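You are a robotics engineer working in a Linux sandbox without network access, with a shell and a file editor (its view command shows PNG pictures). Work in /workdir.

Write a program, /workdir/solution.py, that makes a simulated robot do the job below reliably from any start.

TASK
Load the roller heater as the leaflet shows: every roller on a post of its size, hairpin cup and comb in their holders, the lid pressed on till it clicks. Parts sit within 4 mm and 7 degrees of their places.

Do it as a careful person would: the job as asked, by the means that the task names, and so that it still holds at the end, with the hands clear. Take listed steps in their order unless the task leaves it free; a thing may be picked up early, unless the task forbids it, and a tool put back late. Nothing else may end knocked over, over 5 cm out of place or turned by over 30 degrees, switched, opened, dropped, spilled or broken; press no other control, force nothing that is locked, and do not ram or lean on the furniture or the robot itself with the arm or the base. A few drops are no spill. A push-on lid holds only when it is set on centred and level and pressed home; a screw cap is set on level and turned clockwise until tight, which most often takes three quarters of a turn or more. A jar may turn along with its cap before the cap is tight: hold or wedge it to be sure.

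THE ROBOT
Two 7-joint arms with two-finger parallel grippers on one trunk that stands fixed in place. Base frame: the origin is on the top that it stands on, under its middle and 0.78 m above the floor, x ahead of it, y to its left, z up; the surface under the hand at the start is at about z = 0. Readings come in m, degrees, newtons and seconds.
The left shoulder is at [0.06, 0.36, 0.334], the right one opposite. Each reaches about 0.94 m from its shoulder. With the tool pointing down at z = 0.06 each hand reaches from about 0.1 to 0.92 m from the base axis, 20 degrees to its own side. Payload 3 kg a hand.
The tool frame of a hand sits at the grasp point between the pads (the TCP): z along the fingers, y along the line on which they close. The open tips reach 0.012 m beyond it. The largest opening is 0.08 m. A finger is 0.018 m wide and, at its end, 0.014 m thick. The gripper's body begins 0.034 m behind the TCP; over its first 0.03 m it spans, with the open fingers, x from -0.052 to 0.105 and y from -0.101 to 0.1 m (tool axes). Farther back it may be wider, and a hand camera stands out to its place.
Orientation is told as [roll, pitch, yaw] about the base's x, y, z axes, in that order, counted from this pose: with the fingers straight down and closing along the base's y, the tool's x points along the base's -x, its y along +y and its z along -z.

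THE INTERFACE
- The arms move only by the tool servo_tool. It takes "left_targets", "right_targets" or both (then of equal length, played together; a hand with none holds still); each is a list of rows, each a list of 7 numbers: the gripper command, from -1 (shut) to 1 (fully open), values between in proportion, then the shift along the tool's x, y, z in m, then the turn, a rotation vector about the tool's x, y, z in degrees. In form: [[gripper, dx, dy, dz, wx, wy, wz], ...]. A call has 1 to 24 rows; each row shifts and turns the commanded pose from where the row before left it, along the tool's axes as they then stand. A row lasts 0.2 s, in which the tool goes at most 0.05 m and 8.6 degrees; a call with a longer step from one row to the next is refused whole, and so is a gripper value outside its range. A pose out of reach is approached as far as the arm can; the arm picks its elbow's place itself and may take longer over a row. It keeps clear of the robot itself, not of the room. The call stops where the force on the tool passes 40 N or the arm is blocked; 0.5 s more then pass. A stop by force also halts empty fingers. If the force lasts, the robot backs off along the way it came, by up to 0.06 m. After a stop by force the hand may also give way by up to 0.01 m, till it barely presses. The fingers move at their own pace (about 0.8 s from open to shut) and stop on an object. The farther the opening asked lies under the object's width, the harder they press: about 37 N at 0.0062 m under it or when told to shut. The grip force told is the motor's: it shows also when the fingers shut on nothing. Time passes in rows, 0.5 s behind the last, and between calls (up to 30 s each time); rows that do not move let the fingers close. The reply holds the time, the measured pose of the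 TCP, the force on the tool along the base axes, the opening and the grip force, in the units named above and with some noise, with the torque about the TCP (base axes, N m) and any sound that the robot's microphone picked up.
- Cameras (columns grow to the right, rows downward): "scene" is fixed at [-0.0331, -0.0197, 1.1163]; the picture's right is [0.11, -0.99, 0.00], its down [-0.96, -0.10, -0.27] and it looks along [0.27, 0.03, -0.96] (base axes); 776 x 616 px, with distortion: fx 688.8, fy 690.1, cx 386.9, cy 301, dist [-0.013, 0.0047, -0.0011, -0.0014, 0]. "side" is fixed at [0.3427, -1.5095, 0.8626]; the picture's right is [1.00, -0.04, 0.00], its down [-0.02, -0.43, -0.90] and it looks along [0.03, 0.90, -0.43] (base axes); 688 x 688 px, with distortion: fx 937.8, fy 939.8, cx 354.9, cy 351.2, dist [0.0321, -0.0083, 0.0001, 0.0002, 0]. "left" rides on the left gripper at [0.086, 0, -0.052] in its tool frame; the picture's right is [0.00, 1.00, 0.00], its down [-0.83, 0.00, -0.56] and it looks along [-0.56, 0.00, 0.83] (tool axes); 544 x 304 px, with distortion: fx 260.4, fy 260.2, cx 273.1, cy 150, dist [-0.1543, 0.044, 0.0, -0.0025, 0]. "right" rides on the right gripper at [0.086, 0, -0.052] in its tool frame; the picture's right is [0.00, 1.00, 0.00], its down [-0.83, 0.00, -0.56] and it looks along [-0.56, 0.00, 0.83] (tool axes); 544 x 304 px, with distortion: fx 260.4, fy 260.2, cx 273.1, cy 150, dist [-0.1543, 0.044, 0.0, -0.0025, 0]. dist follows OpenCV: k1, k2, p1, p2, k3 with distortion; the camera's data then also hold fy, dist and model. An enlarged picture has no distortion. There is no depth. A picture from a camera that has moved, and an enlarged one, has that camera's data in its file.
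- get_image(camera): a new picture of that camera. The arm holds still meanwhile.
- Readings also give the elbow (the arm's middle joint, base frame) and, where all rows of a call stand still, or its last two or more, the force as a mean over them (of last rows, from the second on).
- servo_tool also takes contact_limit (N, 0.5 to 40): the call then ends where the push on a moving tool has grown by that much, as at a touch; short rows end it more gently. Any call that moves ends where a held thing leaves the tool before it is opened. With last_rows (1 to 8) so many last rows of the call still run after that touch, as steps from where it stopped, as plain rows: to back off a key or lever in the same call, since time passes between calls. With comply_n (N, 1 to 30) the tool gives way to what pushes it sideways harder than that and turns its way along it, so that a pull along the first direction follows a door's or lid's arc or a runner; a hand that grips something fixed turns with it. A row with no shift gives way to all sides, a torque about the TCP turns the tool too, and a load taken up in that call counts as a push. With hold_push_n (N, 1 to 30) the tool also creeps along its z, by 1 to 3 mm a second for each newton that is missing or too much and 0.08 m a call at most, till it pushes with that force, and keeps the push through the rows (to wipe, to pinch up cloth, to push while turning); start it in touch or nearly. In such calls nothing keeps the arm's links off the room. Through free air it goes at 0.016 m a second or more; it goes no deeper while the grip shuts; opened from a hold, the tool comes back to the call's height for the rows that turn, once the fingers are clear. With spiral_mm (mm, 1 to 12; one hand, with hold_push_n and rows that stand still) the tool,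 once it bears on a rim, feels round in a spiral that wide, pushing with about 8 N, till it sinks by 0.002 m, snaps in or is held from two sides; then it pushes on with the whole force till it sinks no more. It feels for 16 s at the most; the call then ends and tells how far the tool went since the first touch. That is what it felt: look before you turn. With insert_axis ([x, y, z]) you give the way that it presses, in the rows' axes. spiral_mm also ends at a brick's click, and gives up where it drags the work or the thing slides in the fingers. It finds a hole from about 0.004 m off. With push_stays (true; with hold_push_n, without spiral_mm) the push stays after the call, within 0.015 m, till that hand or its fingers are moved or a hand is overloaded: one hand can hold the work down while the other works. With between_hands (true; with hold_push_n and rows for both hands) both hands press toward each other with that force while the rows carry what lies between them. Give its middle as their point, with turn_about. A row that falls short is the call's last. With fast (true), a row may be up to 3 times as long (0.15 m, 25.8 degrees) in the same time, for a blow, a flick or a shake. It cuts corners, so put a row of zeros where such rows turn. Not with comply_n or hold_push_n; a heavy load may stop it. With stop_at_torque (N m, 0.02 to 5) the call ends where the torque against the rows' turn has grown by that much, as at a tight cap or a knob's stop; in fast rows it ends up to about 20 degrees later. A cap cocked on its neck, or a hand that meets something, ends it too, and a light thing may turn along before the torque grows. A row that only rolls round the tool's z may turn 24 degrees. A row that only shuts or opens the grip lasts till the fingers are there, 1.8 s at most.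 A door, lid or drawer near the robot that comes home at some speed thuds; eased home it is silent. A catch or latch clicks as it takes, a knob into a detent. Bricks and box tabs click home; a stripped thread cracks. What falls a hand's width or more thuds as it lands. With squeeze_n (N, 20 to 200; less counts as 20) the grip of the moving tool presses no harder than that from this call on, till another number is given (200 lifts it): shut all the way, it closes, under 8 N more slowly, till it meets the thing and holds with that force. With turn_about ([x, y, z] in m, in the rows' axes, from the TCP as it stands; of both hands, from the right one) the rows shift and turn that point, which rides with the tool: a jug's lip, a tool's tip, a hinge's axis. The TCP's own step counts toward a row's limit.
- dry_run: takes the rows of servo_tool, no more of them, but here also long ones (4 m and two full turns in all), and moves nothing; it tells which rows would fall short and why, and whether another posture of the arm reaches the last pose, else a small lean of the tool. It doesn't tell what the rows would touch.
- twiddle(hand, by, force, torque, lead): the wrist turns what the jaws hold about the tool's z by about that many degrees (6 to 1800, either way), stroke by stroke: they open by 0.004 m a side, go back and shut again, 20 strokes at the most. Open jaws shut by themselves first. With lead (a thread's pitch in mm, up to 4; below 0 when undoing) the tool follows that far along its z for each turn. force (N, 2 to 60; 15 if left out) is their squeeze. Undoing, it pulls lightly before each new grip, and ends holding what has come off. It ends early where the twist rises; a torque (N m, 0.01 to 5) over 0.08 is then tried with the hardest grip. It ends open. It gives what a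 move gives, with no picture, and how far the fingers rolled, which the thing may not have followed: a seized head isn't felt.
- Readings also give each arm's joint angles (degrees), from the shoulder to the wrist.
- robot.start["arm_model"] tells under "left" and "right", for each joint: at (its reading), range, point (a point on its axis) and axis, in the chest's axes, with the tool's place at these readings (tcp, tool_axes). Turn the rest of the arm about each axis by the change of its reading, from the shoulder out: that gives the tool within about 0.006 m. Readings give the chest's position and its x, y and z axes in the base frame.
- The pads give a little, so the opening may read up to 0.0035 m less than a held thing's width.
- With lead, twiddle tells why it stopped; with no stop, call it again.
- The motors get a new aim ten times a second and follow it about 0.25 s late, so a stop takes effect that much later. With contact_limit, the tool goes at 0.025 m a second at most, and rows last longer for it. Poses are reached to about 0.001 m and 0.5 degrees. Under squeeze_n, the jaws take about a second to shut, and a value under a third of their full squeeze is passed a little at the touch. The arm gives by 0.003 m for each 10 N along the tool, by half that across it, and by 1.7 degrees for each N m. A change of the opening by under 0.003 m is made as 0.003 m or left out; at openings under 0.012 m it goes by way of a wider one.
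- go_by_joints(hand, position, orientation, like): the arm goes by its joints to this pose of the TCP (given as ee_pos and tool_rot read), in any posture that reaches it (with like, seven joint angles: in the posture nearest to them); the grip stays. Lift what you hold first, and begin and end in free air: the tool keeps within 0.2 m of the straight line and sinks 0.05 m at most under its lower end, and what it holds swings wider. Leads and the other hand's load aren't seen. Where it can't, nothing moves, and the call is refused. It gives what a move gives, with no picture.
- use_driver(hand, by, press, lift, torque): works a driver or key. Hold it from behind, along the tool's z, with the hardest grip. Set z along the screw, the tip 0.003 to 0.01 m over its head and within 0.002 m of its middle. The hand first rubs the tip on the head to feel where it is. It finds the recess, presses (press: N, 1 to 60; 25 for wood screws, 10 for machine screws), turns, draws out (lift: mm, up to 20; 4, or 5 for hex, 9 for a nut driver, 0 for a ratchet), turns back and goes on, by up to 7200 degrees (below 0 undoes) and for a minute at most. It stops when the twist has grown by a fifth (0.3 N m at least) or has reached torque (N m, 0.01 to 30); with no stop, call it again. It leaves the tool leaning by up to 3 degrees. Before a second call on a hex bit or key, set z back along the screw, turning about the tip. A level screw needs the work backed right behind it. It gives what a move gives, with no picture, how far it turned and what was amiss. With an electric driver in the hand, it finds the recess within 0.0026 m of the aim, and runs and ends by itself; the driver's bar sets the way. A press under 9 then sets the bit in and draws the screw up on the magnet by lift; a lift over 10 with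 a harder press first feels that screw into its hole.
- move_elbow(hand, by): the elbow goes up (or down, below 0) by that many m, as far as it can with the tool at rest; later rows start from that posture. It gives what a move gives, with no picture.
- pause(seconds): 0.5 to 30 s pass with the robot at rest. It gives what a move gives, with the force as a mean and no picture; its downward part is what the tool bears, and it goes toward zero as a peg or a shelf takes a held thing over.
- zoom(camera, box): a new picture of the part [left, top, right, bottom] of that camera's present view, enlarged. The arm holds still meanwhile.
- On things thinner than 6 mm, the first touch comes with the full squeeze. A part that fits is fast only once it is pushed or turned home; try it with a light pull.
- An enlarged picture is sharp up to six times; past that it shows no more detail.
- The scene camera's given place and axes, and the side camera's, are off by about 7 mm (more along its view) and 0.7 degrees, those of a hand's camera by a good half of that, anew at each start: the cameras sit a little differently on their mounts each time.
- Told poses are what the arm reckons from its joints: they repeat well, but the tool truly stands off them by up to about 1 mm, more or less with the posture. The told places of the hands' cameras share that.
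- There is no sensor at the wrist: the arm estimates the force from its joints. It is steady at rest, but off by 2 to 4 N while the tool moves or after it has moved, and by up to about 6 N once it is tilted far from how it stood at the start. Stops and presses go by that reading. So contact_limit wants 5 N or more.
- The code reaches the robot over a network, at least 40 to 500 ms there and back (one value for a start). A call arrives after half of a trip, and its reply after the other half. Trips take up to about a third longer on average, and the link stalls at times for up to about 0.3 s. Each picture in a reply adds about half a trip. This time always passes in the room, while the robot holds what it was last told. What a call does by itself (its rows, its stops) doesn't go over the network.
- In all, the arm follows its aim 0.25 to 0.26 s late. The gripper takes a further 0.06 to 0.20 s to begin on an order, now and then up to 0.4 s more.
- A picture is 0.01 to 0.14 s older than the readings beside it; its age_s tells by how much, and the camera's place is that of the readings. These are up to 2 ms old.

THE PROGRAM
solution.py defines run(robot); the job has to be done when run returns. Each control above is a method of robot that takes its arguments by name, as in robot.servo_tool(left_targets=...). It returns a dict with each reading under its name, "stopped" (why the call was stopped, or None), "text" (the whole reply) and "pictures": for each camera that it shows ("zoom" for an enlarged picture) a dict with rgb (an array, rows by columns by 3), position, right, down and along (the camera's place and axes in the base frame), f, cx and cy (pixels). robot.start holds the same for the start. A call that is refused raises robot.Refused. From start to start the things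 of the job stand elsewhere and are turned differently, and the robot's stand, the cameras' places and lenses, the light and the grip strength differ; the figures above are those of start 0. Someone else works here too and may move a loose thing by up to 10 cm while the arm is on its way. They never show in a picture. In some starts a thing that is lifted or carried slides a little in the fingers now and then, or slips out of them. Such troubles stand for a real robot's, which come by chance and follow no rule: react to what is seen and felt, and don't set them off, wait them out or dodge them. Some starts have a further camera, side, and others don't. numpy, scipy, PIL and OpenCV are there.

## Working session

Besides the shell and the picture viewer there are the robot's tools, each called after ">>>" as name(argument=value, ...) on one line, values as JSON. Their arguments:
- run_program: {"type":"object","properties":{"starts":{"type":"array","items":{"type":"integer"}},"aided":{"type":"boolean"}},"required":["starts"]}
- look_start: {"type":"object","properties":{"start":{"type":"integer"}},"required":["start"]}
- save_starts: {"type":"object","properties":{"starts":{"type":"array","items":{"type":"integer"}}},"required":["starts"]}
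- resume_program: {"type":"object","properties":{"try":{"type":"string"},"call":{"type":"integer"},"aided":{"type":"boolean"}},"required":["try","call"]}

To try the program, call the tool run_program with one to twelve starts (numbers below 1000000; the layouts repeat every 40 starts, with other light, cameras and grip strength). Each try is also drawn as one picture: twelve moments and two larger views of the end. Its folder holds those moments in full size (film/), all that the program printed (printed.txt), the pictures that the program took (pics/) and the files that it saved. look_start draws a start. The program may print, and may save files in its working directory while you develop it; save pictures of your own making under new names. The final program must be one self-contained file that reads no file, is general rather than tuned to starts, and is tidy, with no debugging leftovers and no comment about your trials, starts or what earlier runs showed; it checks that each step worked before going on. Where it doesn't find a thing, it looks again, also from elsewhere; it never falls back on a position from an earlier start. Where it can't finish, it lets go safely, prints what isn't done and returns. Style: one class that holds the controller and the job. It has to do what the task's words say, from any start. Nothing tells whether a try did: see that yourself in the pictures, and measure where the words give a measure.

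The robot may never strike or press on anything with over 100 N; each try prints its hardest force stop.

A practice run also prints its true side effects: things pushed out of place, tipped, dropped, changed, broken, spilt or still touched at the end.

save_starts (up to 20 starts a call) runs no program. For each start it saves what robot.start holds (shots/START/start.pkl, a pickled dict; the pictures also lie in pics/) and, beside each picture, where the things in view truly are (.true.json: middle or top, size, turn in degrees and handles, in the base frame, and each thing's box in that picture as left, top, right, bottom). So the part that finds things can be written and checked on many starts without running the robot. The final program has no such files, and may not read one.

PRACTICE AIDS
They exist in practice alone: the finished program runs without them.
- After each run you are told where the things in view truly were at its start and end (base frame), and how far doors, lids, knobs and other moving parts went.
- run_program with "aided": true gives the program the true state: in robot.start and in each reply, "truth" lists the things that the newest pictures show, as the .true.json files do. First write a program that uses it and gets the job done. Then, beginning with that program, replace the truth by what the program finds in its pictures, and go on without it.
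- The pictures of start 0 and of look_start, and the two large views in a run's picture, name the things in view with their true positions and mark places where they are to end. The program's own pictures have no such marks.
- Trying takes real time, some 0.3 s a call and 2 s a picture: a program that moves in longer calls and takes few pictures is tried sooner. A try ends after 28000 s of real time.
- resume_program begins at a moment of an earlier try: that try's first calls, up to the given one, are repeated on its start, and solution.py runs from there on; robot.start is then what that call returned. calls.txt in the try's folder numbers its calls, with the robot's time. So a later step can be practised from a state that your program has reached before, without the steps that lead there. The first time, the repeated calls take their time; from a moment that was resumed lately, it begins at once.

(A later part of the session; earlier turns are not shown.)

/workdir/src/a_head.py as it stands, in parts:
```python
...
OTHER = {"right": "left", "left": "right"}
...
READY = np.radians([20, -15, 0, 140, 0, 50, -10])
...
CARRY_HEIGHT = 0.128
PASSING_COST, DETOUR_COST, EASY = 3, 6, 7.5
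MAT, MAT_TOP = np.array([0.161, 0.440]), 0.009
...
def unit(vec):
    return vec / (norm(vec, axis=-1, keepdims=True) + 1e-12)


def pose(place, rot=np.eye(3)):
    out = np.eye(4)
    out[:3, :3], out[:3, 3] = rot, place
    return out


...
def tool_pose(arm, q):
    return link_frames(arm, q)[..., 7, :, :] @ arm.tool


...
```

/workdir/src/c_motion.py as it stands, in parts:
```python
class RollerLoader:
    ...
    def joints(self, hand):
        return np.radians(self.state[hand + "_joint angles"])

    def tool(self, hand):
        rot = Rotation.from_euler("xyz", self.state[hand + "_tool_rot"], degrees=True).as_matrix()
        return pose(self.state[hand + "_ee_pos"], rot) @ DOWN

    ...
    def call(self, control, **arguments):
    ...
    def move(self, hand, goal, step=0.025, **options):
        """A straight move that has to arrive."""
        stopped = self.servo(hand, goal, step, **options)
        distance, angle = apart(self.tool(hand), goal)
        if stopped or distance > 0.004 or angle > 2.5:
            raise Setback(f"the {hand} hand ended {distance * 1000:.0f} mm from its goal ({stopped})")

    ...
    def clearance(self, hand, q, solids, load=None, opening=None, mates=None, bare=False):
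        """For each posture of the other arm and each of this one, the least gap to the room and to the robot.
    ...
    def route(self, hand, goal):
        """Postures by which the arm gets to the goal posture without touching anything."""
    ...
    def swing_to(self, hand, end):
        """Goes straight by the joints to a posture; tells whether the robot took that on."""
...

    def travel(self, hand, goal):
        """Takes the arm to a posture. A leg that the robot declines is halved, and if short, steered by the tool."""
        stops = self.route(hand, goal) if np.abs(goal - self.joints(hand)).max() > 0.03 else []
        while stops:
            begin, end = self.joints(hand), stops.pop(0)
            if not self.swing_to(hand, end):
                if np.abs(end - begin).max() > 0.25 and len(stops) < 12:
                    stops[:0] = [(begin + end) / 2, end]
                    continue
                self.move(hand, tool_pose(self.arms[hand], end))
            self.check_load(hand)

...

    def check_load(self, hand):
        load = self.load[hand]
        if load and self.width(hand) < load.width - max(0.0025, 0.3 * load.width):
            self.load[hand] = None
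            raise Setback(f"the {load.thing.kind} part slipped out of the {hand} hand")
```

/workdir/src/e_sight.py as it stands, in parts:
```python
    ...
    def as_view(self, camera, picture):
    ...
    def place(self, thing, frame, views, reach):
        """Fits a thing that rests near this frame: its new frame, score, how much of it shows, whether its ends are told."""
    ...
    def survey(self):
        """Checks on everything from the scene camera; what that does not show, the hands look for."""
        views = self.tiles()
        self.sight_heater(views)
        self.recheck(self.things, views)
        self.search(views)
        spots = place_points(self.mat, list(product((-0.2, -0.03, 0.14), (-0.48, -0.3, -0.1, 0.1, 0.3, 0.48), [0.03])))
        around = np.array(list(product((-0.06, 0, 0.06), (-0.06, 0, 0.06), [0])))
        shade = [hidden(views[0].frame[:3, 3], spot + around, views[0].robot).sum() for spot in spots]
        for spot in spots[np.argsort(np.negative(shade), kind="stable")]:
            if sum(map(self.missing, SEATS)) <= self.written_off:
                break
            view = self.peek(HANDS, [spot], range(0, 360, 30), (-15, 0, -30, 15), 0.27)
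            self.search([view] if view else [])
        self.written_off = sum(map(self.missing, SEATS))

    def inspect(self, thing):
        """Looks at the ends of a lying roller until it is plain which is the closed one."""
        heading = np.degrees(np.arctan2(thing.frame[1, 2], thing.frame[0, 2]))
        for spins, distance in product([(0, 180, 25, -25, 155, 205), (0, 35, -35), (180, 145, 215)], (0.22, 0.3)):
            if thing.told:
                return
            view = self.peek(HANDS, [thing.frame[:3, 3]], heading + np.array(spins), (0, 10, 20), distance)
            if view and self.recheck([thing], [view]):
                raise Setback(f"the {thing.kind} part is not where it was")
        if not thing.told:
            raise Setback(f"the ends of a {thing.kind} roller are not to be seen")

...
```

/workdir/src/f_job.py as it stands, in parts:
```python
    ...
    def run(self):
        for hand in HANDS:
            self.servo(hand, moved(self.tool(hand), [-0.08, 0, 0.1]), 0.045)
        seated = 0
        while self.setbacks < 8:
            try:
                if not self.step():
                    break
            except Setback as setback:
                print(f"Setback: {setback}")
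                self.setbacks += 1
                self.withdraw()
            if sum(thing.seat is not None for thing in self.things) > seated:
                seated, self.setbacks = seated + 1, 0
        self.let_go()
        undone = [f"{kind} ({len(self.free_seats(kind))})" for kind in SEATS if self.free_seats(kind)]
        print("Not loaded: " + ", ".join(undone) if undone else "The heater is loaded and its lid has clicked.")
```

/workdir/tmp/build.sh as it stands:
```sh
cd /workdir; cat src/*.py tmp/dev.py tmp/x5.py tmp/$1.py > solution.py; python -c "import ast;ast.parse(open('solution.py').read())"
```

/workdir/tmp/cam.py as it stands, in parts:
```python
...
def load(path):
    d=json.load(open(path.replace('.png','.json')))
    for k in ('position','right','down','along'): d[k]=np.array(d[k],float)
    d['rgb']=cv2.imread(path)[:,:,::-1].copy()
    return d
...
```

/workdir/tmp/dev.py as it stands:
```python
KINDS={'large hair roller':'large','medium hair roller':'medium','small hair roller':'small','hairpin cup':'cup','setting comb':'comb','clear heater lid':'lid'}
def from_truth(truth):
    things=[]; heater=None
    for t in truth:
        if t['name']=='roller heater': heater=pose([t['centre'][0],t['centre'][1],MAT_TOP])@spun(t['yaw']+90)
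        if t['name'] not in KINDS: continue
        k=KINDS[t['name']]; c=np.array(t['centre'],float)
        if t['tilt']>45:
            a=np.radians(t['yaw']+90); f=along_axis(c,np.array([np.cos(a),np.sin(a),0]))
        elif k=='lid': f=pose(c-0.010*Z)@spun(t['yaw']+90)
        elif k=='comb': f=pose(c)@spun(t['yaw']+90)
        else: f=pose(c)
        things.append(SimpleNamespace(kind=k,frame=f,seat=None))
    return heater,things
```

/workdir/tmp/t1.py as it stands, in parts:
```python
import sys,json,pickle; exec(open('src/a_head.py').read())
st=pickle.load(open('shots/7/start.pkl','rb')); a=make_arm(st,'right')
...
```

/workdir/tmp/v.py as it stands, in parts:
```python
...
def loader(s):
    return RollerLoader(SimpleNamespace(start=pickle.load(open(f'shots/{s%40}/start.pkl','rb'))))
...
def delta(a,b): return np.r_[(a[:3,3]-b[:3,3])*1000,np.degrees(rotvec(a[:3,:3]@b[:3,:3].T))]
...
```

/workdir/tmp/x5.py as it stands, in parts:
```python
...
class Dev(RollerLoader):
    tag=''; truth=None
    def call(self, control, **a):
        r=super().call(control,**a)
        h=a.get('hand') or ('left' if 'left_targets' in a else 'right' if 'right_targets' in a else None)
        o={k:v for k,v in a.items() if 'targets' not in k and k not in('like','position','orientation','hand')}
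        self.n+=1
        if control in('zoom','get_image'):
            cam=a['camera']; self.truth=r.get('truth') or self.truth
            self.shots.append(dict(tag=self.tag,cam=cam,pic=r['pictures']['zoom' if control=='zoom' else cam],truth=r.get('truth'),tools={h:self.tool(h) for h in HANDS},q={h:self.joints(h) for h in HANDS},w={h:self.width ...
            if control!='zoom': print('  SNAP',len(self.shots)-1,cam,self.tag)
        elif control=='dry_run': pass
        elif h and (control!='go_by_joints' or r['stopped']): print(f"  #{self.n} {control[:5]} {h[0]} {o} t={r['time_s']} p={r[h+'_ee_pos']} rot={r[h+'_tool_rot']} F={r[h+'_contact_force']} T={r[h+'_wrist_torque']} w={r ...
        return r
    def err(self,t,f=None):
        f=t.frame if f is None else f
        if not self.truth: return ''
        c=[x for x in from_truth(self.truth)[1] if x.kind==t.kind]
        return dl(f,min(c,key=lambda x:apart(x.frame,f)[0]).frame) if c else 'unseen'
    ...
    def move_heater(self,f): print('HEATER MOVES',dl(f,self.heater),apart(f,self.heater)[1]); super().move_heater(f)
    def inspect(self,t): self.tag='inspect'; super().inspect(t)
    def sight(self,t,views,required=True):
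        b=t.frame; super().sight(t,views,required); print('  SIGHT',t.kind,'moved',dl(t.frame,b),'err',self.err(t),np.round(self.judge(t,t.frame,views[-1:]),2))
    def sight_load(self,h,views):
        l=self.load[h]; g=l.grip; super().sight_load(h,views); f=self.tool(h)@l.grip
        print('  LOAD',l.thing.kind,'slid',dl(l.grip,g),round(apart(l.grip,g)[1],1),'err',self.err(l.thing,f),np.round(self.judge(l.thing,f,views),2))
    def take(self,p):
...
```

View /workdir/tmp/m0.png

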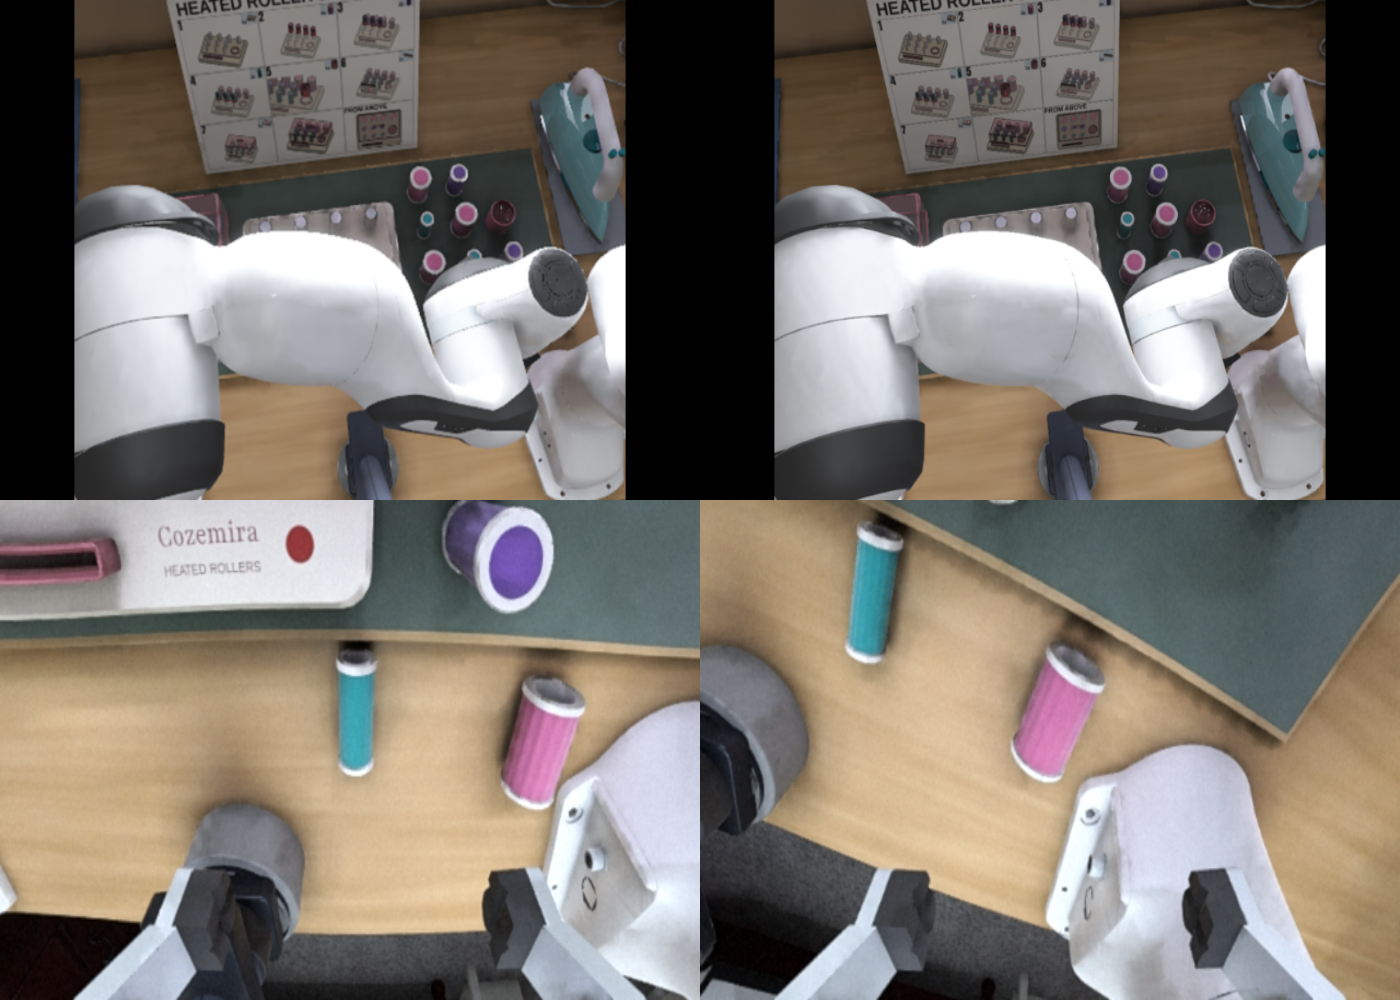

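```bash
cd /workdir && python - <<'E'
p='src/c_motion.py'; s=open(p).read()
a=s.index('    def travel(self'); b=s.index('    def check_load')
s=s[:a]+'''    def leg(self, hand, begin, end):
        """One leg of a route. If the robot declines it, it is halved, and once it is short, steered by the tool."""
        if self.swing_to(hand, end):
            return
        if np.abs(end - begin).max() > 0.25:
            self.leg(hand, begin, (begin + end) / 2)
            self.leg(hand, (begin + end) / 2, end)
        else:
            self.move(hand, tool_pose(self.arms[hand], end))

    def travel(self, hand, goal):
        if np.abs(goal - self.joints(hand)).max() > 0.03:
            for stop in self.route(hand, goal):
                self.leg(hand, self.joints(hand), stop)
                self.check_load(hand)

    def arrange(self, hand, goal, mate):
        """Brings the other arm to the posture mate and then this one to its goal."""
        other = OTHER[hand]
        if np.abs(mate - self.joints(other)).max() > 0.03:
            beside = norm((self.tool(hand)[:3, 3] - self.arms[other].points[0])[:2]) < 0.3
            if beside or self.clearance(other, np.linspace(self.joints(other), mate, 20), []).min() < 0.01:
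                self.travel(hand, READY)
            self.travel(other, mate)
        self.travel(hand, goal)

'''+s[b:]
open(p,'w').write(s)
p='src/f_job.py'; s=open(p).read()
s=s.replace("while self.setbacks < 8:","while self.setbacks < 8 and self.state[\"time_s\"] < TIME_LIMIT:")
open(p,'w').write(s)
p='src/a_head.py'; s=open(p).read()
s=s.replace("PASSING_COST, DETOUR_COST, EASY","TIME_LIMIT = 2000\nPASSING_COST, DETOUR_COST, EASY")
open(p,'w').write(s)
p='tmp/x5.py'; s=open(p).read()
s=s.replace('''        r=super().call(control,**a)
''','''        if self.state['time_s']>1700 or self.n>1200: raise RuntimeError('watchdog')
        try: r=super().call(control,**a)
        except Setback as e:
            self.n+=0; self.refused+=1; print('  REFUSED',a.get('hand'),a.get('position'),str(e)[:150])
            if self.refused>300: raise RuntimeError('watchdog')
            raise
''').replace("tag=''; truth=None","tag=''; truth=None; refused=0")
s=s.replace('''    def inspect(self,t): self.tag='inspect'; super().inspect(t)
''','''    def inspect(self,t): self.tag='inspect'; super().inspect(t)
    def recheck(self,things,views):
        g=super().recheck(things,views)
        for t in g: print('  GONE',t.kind,t.frame[:3,3],t.seat,vars(self.place(t,t.frame,views,.005)).get('score'),'err',self.err(t))
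        return g
''')
open(p,'w').write(s)
E
grep -n "while " src/*.py
cat > tmp/v8.py <<'E'
exec(open('tmp/v.py').read())
import os
R=loader(22); H,R.things=from_truth(json.load(open('shots/22/pics/000_scene.true.json'))['things']); R.heater=H; R.mat=H@pose(.028*X)
for f in sorted(glob.glob('runs/014_start22/pics/*_left.png'))[-2:]:
    j=json.load(open(f[:-4]+'.json')); j['rgb']=cv2.imread(f)[:,:,::-1]; j.setdefault('f',j.get('fx')); v=R.as_view('left',j)
    for t in R.things:
        if abs(t.frame[2,2])<.7:
            p=R.place(t,t.frame,[v],.005); print(f,t.kind,p.score,p.seen,p.told,delta(p.frame,t.frame),unit(v.frame[:3,3]-p.frame[:3,3])@p.frame[:3,2],v.frame[:3,3])
E
python tmp/v8.py
```

```text
src/c_motion.py:57:        while rows and not stopped:
src/c_motion.py:203:            while before[path[-1]] >= 0:
src/e_sight.py:156:        while found:
src/f_job.py:173:        while self.setbacks < 8 and self.state["time_s"] < TIME_LIMIT:
runs/014_start22/pics/049_left.png large 0.9797492381714725 1.0 True [ 2.59 -1.41  0.47  0.05  1.36  2.02] -0.424586179640899 [ 0.23 -0.09  0.2 ]
runs/014_start22/pics/049_left.png small 0.9166666666666666 1.0 True [ 2.41 -2.8   0.37  0.03  1.33 -0.82] -0.47337044288218344 [ 0.23 -0.09  0.2 ]
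runs/014_start22/pics/053_left.png large 1.0 1.0 False [ 3.69 -1.42  0.39  0.05  1.32  1.93] -0.41242719057412397 [ 0.21 -0.18  0.21]
runs/014_start22/pics/053_left.png small 1.0 1.0 False [ 3.39 -2.62  0.23  0.01  0.79  0.61] -0.3522225893890837 [ 0.21 -0.18  0.21]
```

```bash
cd /workdir && sed -i 's/heading + np.array(spins), (0, 10, 20), distance/heading + np.array(spins), (-12, 0, -24), distance/; s/range(0, 360, 30), (-15, 0, -30, 15), 0.27/range(0, 360, 30), (15, 0, 30, -15), 0.27/' src/e_sight.py && sh tmp/build.sh m_all
```

```text
(no output)
```

>>> run_program(starts=[22,5], aided=true)

```text
start 22: the program ran to its end; ended at 850 s after 484 calls; force stops 0; side effects: none; picture: runs/015_start22/film.png
truly, at the start (base frame, m): roller heater middle [0.295, 0.04, 0.052], turned -90.0 degrees; large hair roller middle [0.111, -0.222, 0.02], turned 85.0 degrees; large hair roller middle [0.282, -0.155, 0.04], turned -90.0 degrees; large hair roller middle [0.354, -0.227, 0.04], turned -90.0 degrees; large hair roller middle [0.426, -0.155, 0.04], turned -90.0 degrees; medium hair roller middle [0.21, -0.155, 0.04], turned -90.0 degrees; medium hair roller middle [0.282, -0.299, 0.04], turned -90.0 degrees; medium hair roller middle [0.426, -0.227, 0.04], turned -90.0 degrees; small hair roller middle [0.122, -0.094, 0.012], turned 91.0 degrees; small hair roller middle [0.282, -0.227, 0.04], turned -90.0 degrees; small hair roller middle [0.354, -0.155, 0.04], turned -90.0 degrees; hairpin cup middle [0.354, -0.299, 0.032], turned -90.0 degrees; setting comb middle [0.21, 0.32, 0.029], turned -90.0 degrees; clear heater lid middle [0.355, 0.342, 0.062], turned -90.0 degrees; leaflet middle [0.61, 0.04, 0.133], turned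 -90.0 degrees; iron heat dial middle [0.445, -0.485, 0.085], turned to 0.0 degrees (shut 0.0, open 270.0)
truly, at the end (base frame, m): roller heater middle [0.295, 0.04, 0.052], turned -90.0 degrees; large hair roller middle [0.367, -0.053, 0.081], turned -86.0 degrees; large hair roller middle [0.367, 0.132, 0.081], turned -90.0 degrees; large hair roller middle [0.367, 0.009, 0.081], turned -75.0 degrees; large hair roller middle [0.367, 0.071, 0.081], turned -105.0 degrees; medium hair roller middle [0.314, 0.133, 0.081], turned -1.0 degrees; medium hair roller middle [0.314, 0.018, 0.081], turned -16.0 degrees; medium hair roller middle [0.313, 0.077, 0.081], turned 45.0 degrees; small hair roller middle [0.262, 0.019, 0.081], turned -162.0 degrees; small hair roller middle [0.261, 0.076, 0.081], turned -45.0 degrees; small hair roller middle [0.262, 0.133, 0.081], turned 15.0 degrees; hairpin cup middle [0.287, -0.046, 0.073], turned -41.0 degrees; setting comb middle [0.21, 0.32, 0.029], turned -90.0 degrees; clear heater lid middle [0.417, 0.351, 0.062], turned -90.0 degrees; green felt board middle [0.325, 0.04, 0.011], turned -90.0 degrees; leaflet middle [0.61, 0.04, 0.133], turned -90.0 degrees
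truly, parts that move: iron heat dial turns from 0 (shut) to 270 (open) degrees: 0 at the start, 0 to 0 on the way, 0 at the end; case lid turns from 0 (shut) to 102 (open) degrees: 102 at the start, 102 to 102 on the way, 102 at the end; left hasp turns from 0 (shut) to 100 (open) degrees: 100 at the start, 100 to 100 on the way, 100 at the end
Setback: the left hand did not get hold of the large part
Setback: the right hand ended 57 mm from its goal (stopped in row 2 (left hand): the arm was blocked (arm near the other arm); the commanded pose is now the mea
Setback: the right hand ended 18 mm from its goal (None)
Setback: the right hand ended 18 mm from its goal (None)
Setback: the right hand ended 42 mm from its goal (stopped in row 3 (left hand): the arm was blocked (arm near the other arm); the commanded pose is now the mea
Setback: the right hand ended 24 mm from its goal (None)
Setback: the right hand ended 18 mm from its goal (None)
Setback: no clear way for the right arm
Setback: no clear way for the right arm
Setback: no clear way for the right arm
Not loaded: comb (1), lid (1)

start 5: the program ran to its end; ended at 1303 s after 718 calls; force stops 0; side effects: none; picture: runs/015_start5/film.png
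truly, at the start (base frame, m): roller heater middle [0.345, 0.14, 0.052], turned -90.0 degrees; large hair roller middle [0.26, -0.199, 0.04], turned -90.0 degrees; large hair roller middle [0.164, -0.212, 0.02], turned 96.0 degrees; large hair roller middle [0.404, -0.127, 0.04], turned -90.0 degrees; large hair roller middle [0.476, -0.055, 0.04], turned -90.0 degrees; medium hair roller middle [0.164, 0.11, 0.016], turned -84.0 degrees; medium hair roller middle [0.332, -0.199, 0.04], turned -90.0 degrees; medium hair roller middle [0.476, -0.127, 0.04], turned -90.0 degrees; small hair roller middle [0.318, -0.289, 0.04], turned 152.0 degrees; small hair roller middle [0.169, -0.092, 0.012], turned -89.0 degrees; small hair roller middle [0.404, -0.055, 0.04], turned -90.0 degrees; hairpin cup middle [0.404, -0.199, 0.032], turned -90.0 degrees; setting comb middle [0.26, 0.42, 0.029], turned -90.0 degrees; clear heater lid middle [0.405, 0.442, 0.062], turned -90.0 degrees; iron plug middle [0.847, -0.38, 0.15], turned -90.0 degrees; iron heat dial middle [0.495, -0.385, 0.085], turned to 0.0 degrees (shut 0.0, open 270.0)
truly, at the end (base frame, m): roller heater middle [0.345, 0.14, 0.052], turned -90.0 degrees; large hair roller middle [0.417, 0.109, 0.081], turned -43.0 degrees; large hair roller middle [0.417, 0.048, 0.081], turned -8.0 degrees; large hair roller middle [0.417, 0.233, 0.081], turned 30.0 degrees; large hair roller middle [0.417, 0.172, 0.081], turned -30.0 degrees; medium hair roller middle [0.363, 0.119, 0.081], turned -62.0 degrees; medium hair roller middle [0.363, 0.233, 0.081], turned 14.0 degrees; medium hair roller middle [0.364, 0.176, 0.081], turned 45.0 degrees; small hair roller middle [0.312, 0.118, 0.081], turned 124.0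 degrees; small hair roller middle [0.313, 0.176, 0.081], turned 112.0 degrees; small hair roller middle [0.312, 0.233, 0.081], turned -89.0 degrees; hairpin cup middle [0.337, 0.054, 0.073], turned -45.0 degrees; setting comb middle [0.259, 0.186, 0.063], turned -90.0 degrees; clear heater lid middle [0.367, 0.14, 0.096], turned 90.0 degrees; case lid middle [0.639, -0.75, 0.282], turned to 102.0 degrees (shut 0.0, open 102.0)
truly, parts that move: iron heat dial turns from 0 (shut) to 270 (open) degrees: 0 at the start, 0 to 0 on the way, 0 at the end; case lid turns from 0 (shut) to 102 (open) degrees: 102 at the start, 102 to 102 on the way, 102 at the end; left hasp turns from 0 (shut) to 100 (open) degrees: 100 at the start, 100 to 100 on the way, 100 at the end
Setback: the large part is not as it was
Setback: the left hand ended 35 mm from its goal (stopped in row 4 (left hand): the held thing left the tool; the commanded pose is now the measured one)
Setback: the small part slipped out of the left hand
Setback: the left hand ended 8 mm from its goal (None)
Setback: the right arm has no room where it is to go
Setback: the small part is not where it was
Setback: the right arm has no room where it is to go
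Setback: the right arm has no room where it is to go
Setback: the right arm has no room where it is to go
Setback: the right arm has no room where it is to go
Setback: the right arm has no room where it is to go
Setback: the right arm has no room where it is to go
Not loaded: medium (1), small (3)
```

```bash
cd /workdir; grep -vE "^  #|SNAP" runs/015_start5/log.txt | cut -c1-200
```

```text
CALIB 10 [0.3448 0.14   0.009 ] [-0.      0.0003 -0.009 ] mat [ 0.028  -0.0027  0.    ] {'scene': array([0.8819, 1.0041, 1.114 ]), 'right': array([0.9816, 0.9981, 1.0203]), 'left': array([1.0014, 1.02
SURVEY shots 15 18 missing {} seated 0
TAKE large [ 0.2599 -0.199   0.0403]  left 0.9 0.015 
  SIGHT large moved [0.  0.7 0.7] err [-0.1  0.7  1. ] [0.93 1.  ]
Setback: the large part is not as it was
  GONE large [ 0.2599 -0.1983  0.041 ] None 0.0 err [-18.1 -95.3   1. ]
SURVEY shots 21 24 missing {} seated 0
TAKE large [ 0.4039 -0.1269  0.0406]  right 0.5 0.0205 
  SIGHT large moved [-0.1 -0.6  0.3] err [-0.2 -0.4  0.9] [0.88 1.  ]
  SIGHT large moved [ 0.3  0.3 -0. ] err [ 0.  -0.1  0.9] [0.97 1.  ]
SEAT right 0 0 1.4 0.0115
  LOAD large slid [0. 0. 0.] 0.0 err [0.1 0.8 1.4] [0.98 0.73]
SURVEY shots 28 31 missing {} seated 1
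TAKE large [ 0.4758 -0.0548  0.0407]  right 1.0 0.0156 
  SIGHT large moved [-0.1 -0.8  0.5] err [-0.3 -0.6  1.2] [0.88 1.  ]
  SIGHT large moved [ 0.1  0.4 -0.7] err [-0.3 -0.2  0.5] [0.97 1.  ]
SEAT right 1 0 1.5 0.0117
  LOAD large slid [0. 0. 0.] 0.0 err [ 0.1 -0.5 -0.2] [0.92 0.75]
SURVEY shots 35 38 missing {} seated 2
TAKE large [ 0.2783 -0.1025  0.0409]  left 1.8 0.0474 
  SIGHT large moved [0.1 0.8 0.1] err [0.3 1.3 1.1] [0.93 1.  ]
  SIGHT large moved [ 0.  -0.3 -0.2] err [0.4 1.  0.8] [0.99 1.  ]
SEAT left 2 0 1.5 0.0118
  LOAD large slid [0. 0. 0.] 0.0 err [-0.5 -0.1  0.9] [0.91 1.  ]
SURVEY shots 42 45 missing {} seated 3
TAKE large [ 0.1646 -0.2121  0.02  ] lying left 4.5 0.0156 
  SIGHT large moved [-1.2  0.3 -0.1] err [-0.6  0.2 -0.2] [1. 1.]
  SIGHT large moved [ 0.5 -0.   0.6] err [-0.2  0.2  0.4] [0.95 1.  ]
MEET
  LOAD large slid [-1.6  0.   2.2] 2.8 err [-0.4  0.7  1. ] [0.83 1.  ]
SEAT right 3 0 2.1 0.012
  LOAD large slid [0. 0. 0.] 0.0 err [-0.4  0.1  0. ] [0.95 0.83]
SURVEY shots 51 54 missing {} seated 4
TAKE medium [ 0.3316 -0.1987  0.0407]  left 1.1 0.0125 
  SIGHT medium moved [0.1 0.2 0.4] err [-0.3  0.5  1.2] [0.94 1.  ]
  SIGHT medium moved [-0.1 -0.8 -0.9] err [-0.4 -0.3  0.2] [0.97 1.  ]
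SEAT left 0 0 1.4 0.0107
  LOAD medium slid [0. 0. 0.] 0.0 err [0.4 0.5 0.6] [0.98 1.  ]
SURVEY shots 58 61 missing {} seated 5
TAKE medium [ 0.4754 -0.1266  0.0413]  right 1.4 0.0478 
  SIGHT medium moved [ 0.1 -0.8 -0.3] err [-0.5 -0.4  1. ] [0.9 1. ]
  SIGHT medium moved [ 0.6  0.1 -0.3] err [ 0.  -0.3  0.7] [0.99 1.  ]
SEAT right 1 0 1.8 0.0108
  LOAD medium slid [0. 0. 0.] 0.0 err [0.2 0.3 1.6] [0.96 0.73]
SURVEY shots 65 68 missing {} seated 6
  REFUSED right [0.11067206850257649, 0.10646823061287078, 0.14525752914914203] go_by_joints was refused: it found no way there; nothing moved
  REFUSED right [0.11067206850257649, 0.10646823061287078, 0.14525752914914203] go_by_joints was refused: it found no way there; nothing moved
  REFUSED right [0.11067206850257649, 0.10646823061287078, 0.14525752914914203] go_by_joints was refused: it found no way there; nothing moved
  REFUSED right [0.11067206850257649, 0.10646823061287078, 0.14525752914914203] go_by_joints was refused: it found no way there; nothing moved
TAKE medium [0.1651 0.1094 0.0153] lying right 5.7 0.0108 
  SIGHT medium moved [-0.5 -0.2  0.6] err [ 0.6 -0.8 -0.1] [1. 1.]
  SIGHT medium moved [-1.  -0.1 -0. ] err [-0.4 -0.9 -0.2] [0.91 1.  ]
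MEET
  LOAD medium slid [-0.2  0.   1. ] 5.0 err [0.5 0.  0.6] [0.92 1.  ]
SEAT left 2 0 1.8 0.0111
  LOAD medium slid [0. 0. 0.] 0.0 err [0.4 0.2 0.2] [0.91 1.  ]
SURVEY shots 75 78 missing {} seated 7
TAKE small [ 0.4035 -0.0547  0.0414]  right 1.0 0.0218 
  SIGHT small moved [ 0.2 -0.8 -0.4] err [-0.3 -0.6  1. ] [0.92 1.  ]
  SIGHT small moved [ 0.4  0.5 -0.6] err [ 0.1 -0.1  0.3] [1. 1.]
SEAT right 0 0 1.4 0.01
  LOAD small slid [0. 0. 0.] 0.0 err [0.  0.2 0.1] [0.99 0.82]
SURVEY shots 82 85 missing {} seated 8
TAKE small [ 0.3178 -0.2889  0.0399]  left 2.3 0.0168 
  SIGHT small moved [-0.2 -0.1 -0.1] err [-0.4 -0.  -0.3] [1. 1.]
  SIGHT small moved [ 0.  -0.2 -0.2] err [-0.3 -0.2 -0.4] [1. 1.]
Setback: the left hand ended 35 mm from its goal (stopped in row 4 (left hand): the held thing left the tool; the commanded pose is now the measured one)
SEAT left 2 0 2.5 0.0099
Setback: the small part slipped out of the left hand
SURVEY shots 88 91 missing {} seated 8
TAKE small [ 0.3173 -0.288   0.0396]  left 2.7 0.0118 
  SIGHT small moved [ 0.2 -0.1 -0.3] err [ 0.5 -0.1 -0.7] [0.95 1.  ]
  SIGHT small moved [ 0.1 -0.   0.5] err [ 0.6 -0.1 -0.2] [0.95 1.  ]
SEAT left 2 0 2.5 0.0099
  LOAD small slid [0. 0. 0.] 0.0 err [ 0.5 -0.1  0.3] [1. 1.]
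SURVEY shots 95 98 missing {} seated 9
TAKE small [ 0.1671 -0.0912  0.0117] lying left 4.6 0.0104 
  SIGHT small moved [1.1 0.1 0.3] err [-0.8  0.9 -0. ] [0.96 1.  ]
  SIGHT small moved [0.2 0.  1. ] err [-0.6  1.   0.9] [1. 1.]
MEET
  LOAD small slid [-0.8  0.   1. ] 1.8 err [-0.5 -0.3  0.6] [0.91 1.  ]
SEAT right 1 0 1.9 0.0101
  LOAD small slid [0. 0. 0.] 0.0 err [-0.4  0.1  0.8] [0.97 0.92]
SURVEY shots 105 108 missing {} seated 10
TAKE cup [ 0.4038 -0.1987  0.0325]  right 1.4 0.0278 
  SIGHT cup moved [ 0.4 -0.8  0.1] err [ 0.1 -0.5  0.6] [1. 1.]
  SIGHT cup moved [ 0.3  0.2 -0.4] err [ 0.4 -0.3  0.2] [1. 1.]
SEAT right 0 0 1.4 0.009
  LOAD cup slid [ 0.3 -0.   1.2] 0.1 err [-0.2  1.5 -0.8] [0.79 0.71]
SURVEY shots 112 115 missing {} seated 11
TAKE lid [0.4041 0.4422 0.0522]  left 8.8 0.0903 aside
  SIGHT lid moved [ 1.   0.6 -0.3] err [ 0.1  0.8 -0.1] [1.   0.75]
  SIGHT lid moved [ 0.  -0.   0.2] err [0.2 0.8 0.2] [0.97 0.63]
SETDOWN
SURVEY shots 118 121 missing {} seated 11
TAKE comb [0.2605 0.4194 0.029 ]  right 6.5 0.0182 
  REFUSED right [0.2605597724035841, 0.436767574758417, 0.15602005748949319] go_by_joints was refused: it found no way there; nothing moved
  REFUSED right [0.2605597724035841, 0.436767574758417, 0.15602005748949319] go_by_joints was refused: it found no way there; nothing moved
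  REFUSED right [0.2605597724035841, 0.436767574758417, 0.15602005748949319] go_by_joints was refused: it found no way there; nothing moved
  SIGHT comb moved [-0.8  0.1 -0. ] err [-0.2 -0.4  0. ] [1.   0.85]
  SIGHT comb moved [-0.   0.1 -0.1] err [-0.2 -0.4 -0.1] [1. 1.]
SEAT right 0 0.006 4.9 0.0058
  LOAD comb slid [0. 0. 0.] 0.0 err [ 0.3 -0.3  0.3] [0.89 1.  ]
SURVEY shots 125 128 missing {} seated 12
TAKE lid [0.4628 0.4258 0.0515]  left 1.0 0.0334 
  SIGHT lid moved [0.7 1.4 0.1] err [ 0.5  1.2 -0.4] [0.97 0.75]
  SIGHT lid moved [ 0.1 -0.1  0.4] err [0.6 1.1 0. ] [0.93 0.63]
SEAT left 0 0 0.7 0.019
  LOAD lid slid [ 0.8  0.  -0.7] 0.1 err [-0.  -0.5  1.4] [0.86 0.51]
Setback: the left hand ended 8 mm from its goal (None)
  GONE medium [0.3628 0.119  0.081 ] 2 0.4098227539153595 err [-0.2  0.  -0. ]
  GONE small [0.3118 0.233  0.081 ] 0 0.3 err [-0.2  0.  -0. ]
  GONE small [0.3118 0.119  0.081 ] 2 0.3 err [-0.2  1.  -0. ]
  GONE small [0.3118 0.176  0.081 ] 1 0.3 err [-1.2  0.  -0. ]
SURVEY shots 132 153 missing {'medium': 1} seated 9
TAKE small [ 0.4603 -0.4086  0.031 ]  right 6.5 0.0465 
Setback: the right arm has no room where it is to go
  GONE small [ 0.3384 -0.3715  0.0128] None 0.0649048320416762 err [  26.4 -489.5  -68.2]
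  GONE small [ 0.4603 -0.4086  0.031 ] None 0.011478069423926368 err [ 148.3 -526.6  -50. ]
SURVEY shots 154 175 missing {'medium': 1, 'small': 1} seated 9
  GONE small [ 0.3143 -0.3985  0.0126] None 0.0 err [   2.3 -516.5  -68.4]
Setback: the small part is not where it was
SURVEY shots 177 193 missing {'medium': 1, 'small': 1} seated 9
TAKE small [ 0.4609 -0.4084  0.031 ]  right 6.6 0.0465 
Setback: the right arm has no room where it is to go
  GONE small [ 0.4609 -0.4084  0.031 ] None 0.022989937241719226 err [ 148.9 -526.4  -50. ]
SURVEY shots 194 215 missing {'medium': 1, 'small': 2} seated 9
TAKE small [ 0.5943 -0.581   0.0134] lying right 4.7 0.0122 
Setback: the right arm has no room where it is to go
SURVEY shots 216 219 missing {'medium': 1, 'small': 2} seated 9
TAKE small [ 0.5943 -0.581   0.0134] lying right 4.5 0.0118 
Setback: the right arm has no room where it is to go
SURVEY shots 220 223 missing {'medium': 1, 'small': 2} seated 9
TAKE small [ 0.5943 -0.581   0.0134] lying right 4.7 0.0122 
Setback: the right arm has no room where it is to go
SURVEY shots 224 227 missing {'medium': 1, 'small': 2} seated 9
TAKE small [ 0.5943 -0.581   0.0134] lying right 5.3 0.0116 
Setback: the right arm has no room where it is to go
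SURVEY shots 228 231 missing {'medium': 1, 'small': 2} seated 9
TAKE small [ 0.5943 -0.581   0.0134] lying right 5.1 0.0118 
Setback: the right arm has no room where it is to go
Not loaded: medium (1), small (3)
```

```bash
cd /workdir && grep -vE "^  #|SNAP" runs/015_start22/log.txt | cut -c1-200 | awk '!(/REFUSED/ && ++n>14)'
```

```text
CALIB 9 [0.2951 0.0398 0.009 ] [-0.     -0.0001 -0.082 ] mat [0.0295 0.0026 0.    ] {'scene': array([0.9882, 0.9982, 1.0136]), 'right': array([1.0212, 0.9968, 0.982 ]), 'left': array([1.0374, 0.9961, 
SURVEY shots 14 17 missing {} seated 0
TAKE large [ 0.2819 -0.155   0.0401]  left 0.7 0.0152 
  SIGHT large moved [0.2 0.1 0.6] err [0.2 0.  0.7] [0.89 1.  ]
  SIGHT large moved [ 0.   0.  -0.1] err [0.2 0.1 0.5] [0.96 1.  ]
SEAT left 0 0 0.6 0.0117
  LOAD large slid [0. 0. 0.] 0.0 err [ 0.2 -0.   0.9] [0.95 0.91]
SURVEY shots 21 24 missing {} seated 1
TAKE large [ 0.4256 -0.1551  0.0406]  right 1.1 0.0159 
  SIGHT large moved [ 0.5 -0.7  0.5] err [ 0.1 -0.8  1.1] [0.88 1.  ]
  SIGHT large moved [ 0.1  0.6 -0.5] err [ 0.2 -0.2  0.7] [0.97 1.  ]
SEAT right 1 0 1.2 0.0117
  LOAD large slid [0. 0. 0.] 0.0 err [ 0.1 -0.2 -0.1] [0.93 0.79]
SURVEY shots 28 31 missing {} seated 2
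TAKE large [ 0.3535 -0.2267  0.0407]  left 1.8 0.0147 
  SIGHT large moved [ 0.1 -0.2  0.2] err [-0.4  0.1  0.9] [0.89 1.  ]
  SIGHT large moved [ 0.6  0.1 -0.6] err [0.2 0.2 0.3] [0.96 1.  ]
SEAT left 2 0 1.6 0.0117
  LOAD large slid [0. 0. 0.] 0.0 err [ 0.2 -0.4  0.6] [0.97 0.91]
SURVEY shots 35 38 missing {} seated 3
TAKE large [ 0.1108 -0.222   0.0199] lying left 11.6 0.0059 
  SIGHT large moved [0.7 1.7 2.1] err [0.5 1.7 2. ] [1. 1.]
  SIGHT large moved [-0.   0.8  0.1] err [0.5 2.5 2.1] [0.99 1.  ]
Setback: the left hand did not get hold of the large part
SURVEY shots 42 45 missing {} seated 3
TAKE large [ 0.1152 -0.2211  0.022 ] lying left 11.2 0.0073 
  SIGHT large moved [1.6 1.2 1.4] err [-0.1  2.1  3.5] [1. 1.]
  SIGHT large moved [ 0.3  0.3 -1.1] err [0.2 2.4 2.4] [0.98 1.  ]
SETDOWN
SURVEY shots 48 51 missing {} seated 3
TAKE large [ 0.4125 -0.3299  0.0316] lying left 5.8 0.006 
  SIGHT large moved [3.7 0.1 0.2] err [2.2 1.2 2.8] [1. 1.]
  SIGHT large moved [-0.7 -0.5 -1.4] err [1.6 0.7 1.3] [1. 1.]
MEET
  LOAD large slid [-2.6  0.   1.8] 1.3 err [ 0.4  0.  -0.1] [0.85 1.  ]
SEAT right 3 0 2.3 0.0119
  LOAD large slid [0. 0. 0.] 0.0 err [-0.1 -0.1  0.3] [0.96 0.83]
SURVEY shots 57 60 missing {} seated 4
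TAKE medium [ 0.21   -0.1548  0.0403]  left 1.1 0.0253 
  SIGHT medium moved [ 0.4 -0.3  0.4] err [ 0.4 -0.1  0.7] [0.94 1.  ]
  SIGHT medium moved [ 0.1  0.  -0.3] err [ 0.5 -0.   0.4] [0.99 1.  ]
SEAT left 0 0 1.3 0.0107
  LOAD medium slid [0. 0. 0.] 0.0 err [ 0.8 -0.1  1.6] [0.78 0.95]
SURVEY shots 64 67 missing {} seated 5
TAKE medium [ 0.4256 -0.2268  0.0407]  right 1.4 0.0428 
  SIGHT medium moved [ 0.6 -0.5  0. ] err [ 0.3 -0.3  0.7] [0.9 1. ]
  SIGHT medium moved [ 0.1 -0.1 -0. ] err [ 0.3 -0.4  0.7] [0.99 1.  ]
SEAT right 1 0 1.7 0.0109
  LOAD medium slid [0. 0. 0.] 0.0 err [ 0.9 -0.4  0.9] [0.98 0.77]
SURVEY shots 71 74 missing {} seated 6
TAKE medium [ 0.2817 -0.2986  0.0405]  left 3.3 0.0158 
  SIGHT medium moved [ 0.5 -0.6  0.3] err [ 0.2 -0.2  0.8] [0.95 1.  ]
  SIGHT medium moved [ 0.1  0.1 -0.6] err [ 0.4 -0.1  0.2] [0.98 1.  ]
SEAT left 2 0 1.9 0.0107
  LOAD medium slid [0. 0. 0.] 0.0 err [-0.1  0.4  0.2] [0.84 1.  ]
SURVEY shots 78 81 missing {} seated 7
TAKE small [ 0.3543 -0.1551  0.0393]  right 1.2 0.0204 
  SIGHT small moved [0.4 0.2 0. ] err [ 0.7  0.1 -0.6] [0.91 1.  ]
  SIGHT small moved [0.3 0.1 0.4] err [ 1.   0.2 -0.2] [1. 1.]
SEAT right 0 0 1.3 0.01
  LOAD small slid [0. 0. 0.] 0.0 err [-0.4 -0.  -0.2] [0.97 0.84]
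SURVEY shots 85 88 missing {} seated 8
TAKE small [ 0.282  -0.227   0.0395]  left 2.0 0.046 
  SIGHT small moved [ 0.2 -0.3 -0.3] err [ 0.3 -0.4 -0.7] [0.89 1.  ]
  SIGHT small moved [ 0.  -0.4  0.3] err [ 0.3 -0.7 -0.4] [0.98 1.  ]
SEAT left 1 0 2.1 0.01
  LOAD small slid [0. 0. 0.] 0.0 err [ 0.8 -0.4  0.3] [1. 1.]
SURVEY shots 92 95 missing {} seated 9
TAKE small [ 0.1224 -0.0942  0.0118] lying left 6.1 0.0108 
  SIGHT small moved [ 0.3 -0.1  0.7] err [ 0.7 -0.3  0.6] [0.92 1.  ]
  SIGHT small moved [-0.2 -0.1  0.2] err [ 0.6 -0.4  0.8] [1. 1.]
MEET
  LOAD small slid [0. 0. 0.] 0.0 err [-0.1  1.3  0.5] [0.93 1.  ]
SEAT right 2 0 2.1 0.0101
  LOAD small slid [-1.   0.   0.1] 0.9 err [ 1.5  0.9 -1.2] [0.99 0.87]
SURVEY shots 102 105 missing {} seated 10
TAKE cup [ 0.3538 -0.2989  0.0324]  left 2.0 0.0309 
  SIGHT cup moved [ 0.5 -0.3  0. ] err [ 0.4 -0.1  0.4] [1. 1.]
  SIGHT cup moved [ 0.1 -0.1 -0.3] err [ 0.5 -0.2  0.1] [1. 1.]
SEAT left 0 0 1.5 0.0085
  LOAD cup slid [0. 0. 0.] 0.0 err [-0.2 -0.3 -0.3] [0.86 0.82]
SURVEY shots 109 112 missing {} seated 11
TAKE lid [0.3554 0.3416 0.0516]  right 14.2 0.0928 aside
  SIGHT lid moved [-0.2  1.6  0.1] err [ 0.2  1.2 -0.3] [1.   0.74]
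  SIGHT lid moved [ 0.2 -0.3  0.4] err [0.4 0.9 0.1] [0.98 0.61]
SETDOWN
SURVEY shots 115 118 missing {} seated 11
TAKE comb [0.2106 0.3201 0.029 ]  right 11.2 0.021 
  REFUSED right [0.21045779752898863, 0.26812982386162165, 0.15601280328704994] go_by_joints was refused: it found no way there; nothing moved
  REFUSED right [0.21045779752898863, 0.26812982386162165, 0.15601280328704994] go_by_joints was refused: it found no way there; nothing moved
  REFUSED right [0.21045779752898863, 0.26812982386162165, 0.15601280328704994] go_by_joints was refused: it found no way there; nothing moved
  REFUSED right [0.21045779752898863, 0.26812982386162165, 0.15601280328704994] go_by_joints was refused: it found no way there; nothing moved
Setback: the right hand ended 57 mm from its goal (stopped in row 2 (left hand): the arm was blocked (arm near the other arm); the commanded pose is now the measured one)
SURVEY shots 119 122 missing {} seated 11
TAKE comb [0.2106 0.3201 0.029 ]  right 11.2 0.0209 
  REFUSED right [0.21045726825977795, 0.2680573446215423, 0.15601271546260315] go_by_joints was refused: it found no way there; nothing moved
  REFUSED right [0.21045726825977795, 0.2680573446215423, 0.15601271546260315] go_by_joints was refused: it found no way there; nothing moved
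  REFUSED right [0.21045726825977795, 0.2680573446215423, 0.15601271546260315] go_by_joints was refused: it found no way there; nothing moved
  REFUSED right [0.21045726825977795, 0.2680573446215423, 0.15601271546260315] go_by_joints was refused: it found no way there; nothing moved
Setback: the right hand ended 18 mm from its goal (None)
SURVEY shots 123 126 missing {} seated 11
TAKE comb [0.2106 0.3201 0.029 ]  right 11.2 0.0209 
  REFUSED right [0.21047117629835232, 0.26806910567436515, 0.1560128337274187] go_by_joints was refused: it found no way there; nothing moved
  REFUSED right [0.21047117629835232, 0.26806910567436515, 0.1560128337274187] go_by_joints was refused: it found no way there; nothing moved
  REFUSED right [0.21047117629835232, 0.26806910567436515, 0.1560128337274187] go_by_joints was refused: it found no way there; nothing moved
  REFUSED right [0.21047117629835232, 0.26806910567436515, 0.1560128337274187] go_by_joints was refused: it found no way there; nothing moved
Setback: the right hand ended 18 mm from its goal (None)
SURVEY shots 127 130 missing {} seated 11
TAKE comb [0.2106 0.3201 0.029 ]  right 11.2 0.0209 
  REFUSED right [0.21048508826897872, 0.2680829258501898, 0.15601296387426095] go_by_joints was refused: it found no way there; nothing moved
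  REFUSED right [0.21048508826897872, 0.2680829258501898, 0.15601296387426095] go_by_joints was refused: it found no way there; nothing moved
Setback: the right hand ended 42 mm from its goal (stopped in row 3 (left hand): the arm was blocked (arm near the other arm); the commanded pose is now the measured one)
SURVEY shots 131 134 missing {} seated 11
TAKE comb [0.2106 0.3201 0.029 ]  right 11.2 0.0209 
Setback: the right hand ended 24 mm from its goal (None)
SURVEY shots 135 138 missing {} seated 11
TAKE comb [0.2106 0.3201 0.029 ]  right 11.2 0.0209 
Setback: the right hand ended 18 mm from its goal (None)
Setback: no clear way for the right arm
Setback: no clear way for the right arm
Setback: no clear way for the right arm
Not loaded: comb (1), lid (1)
```

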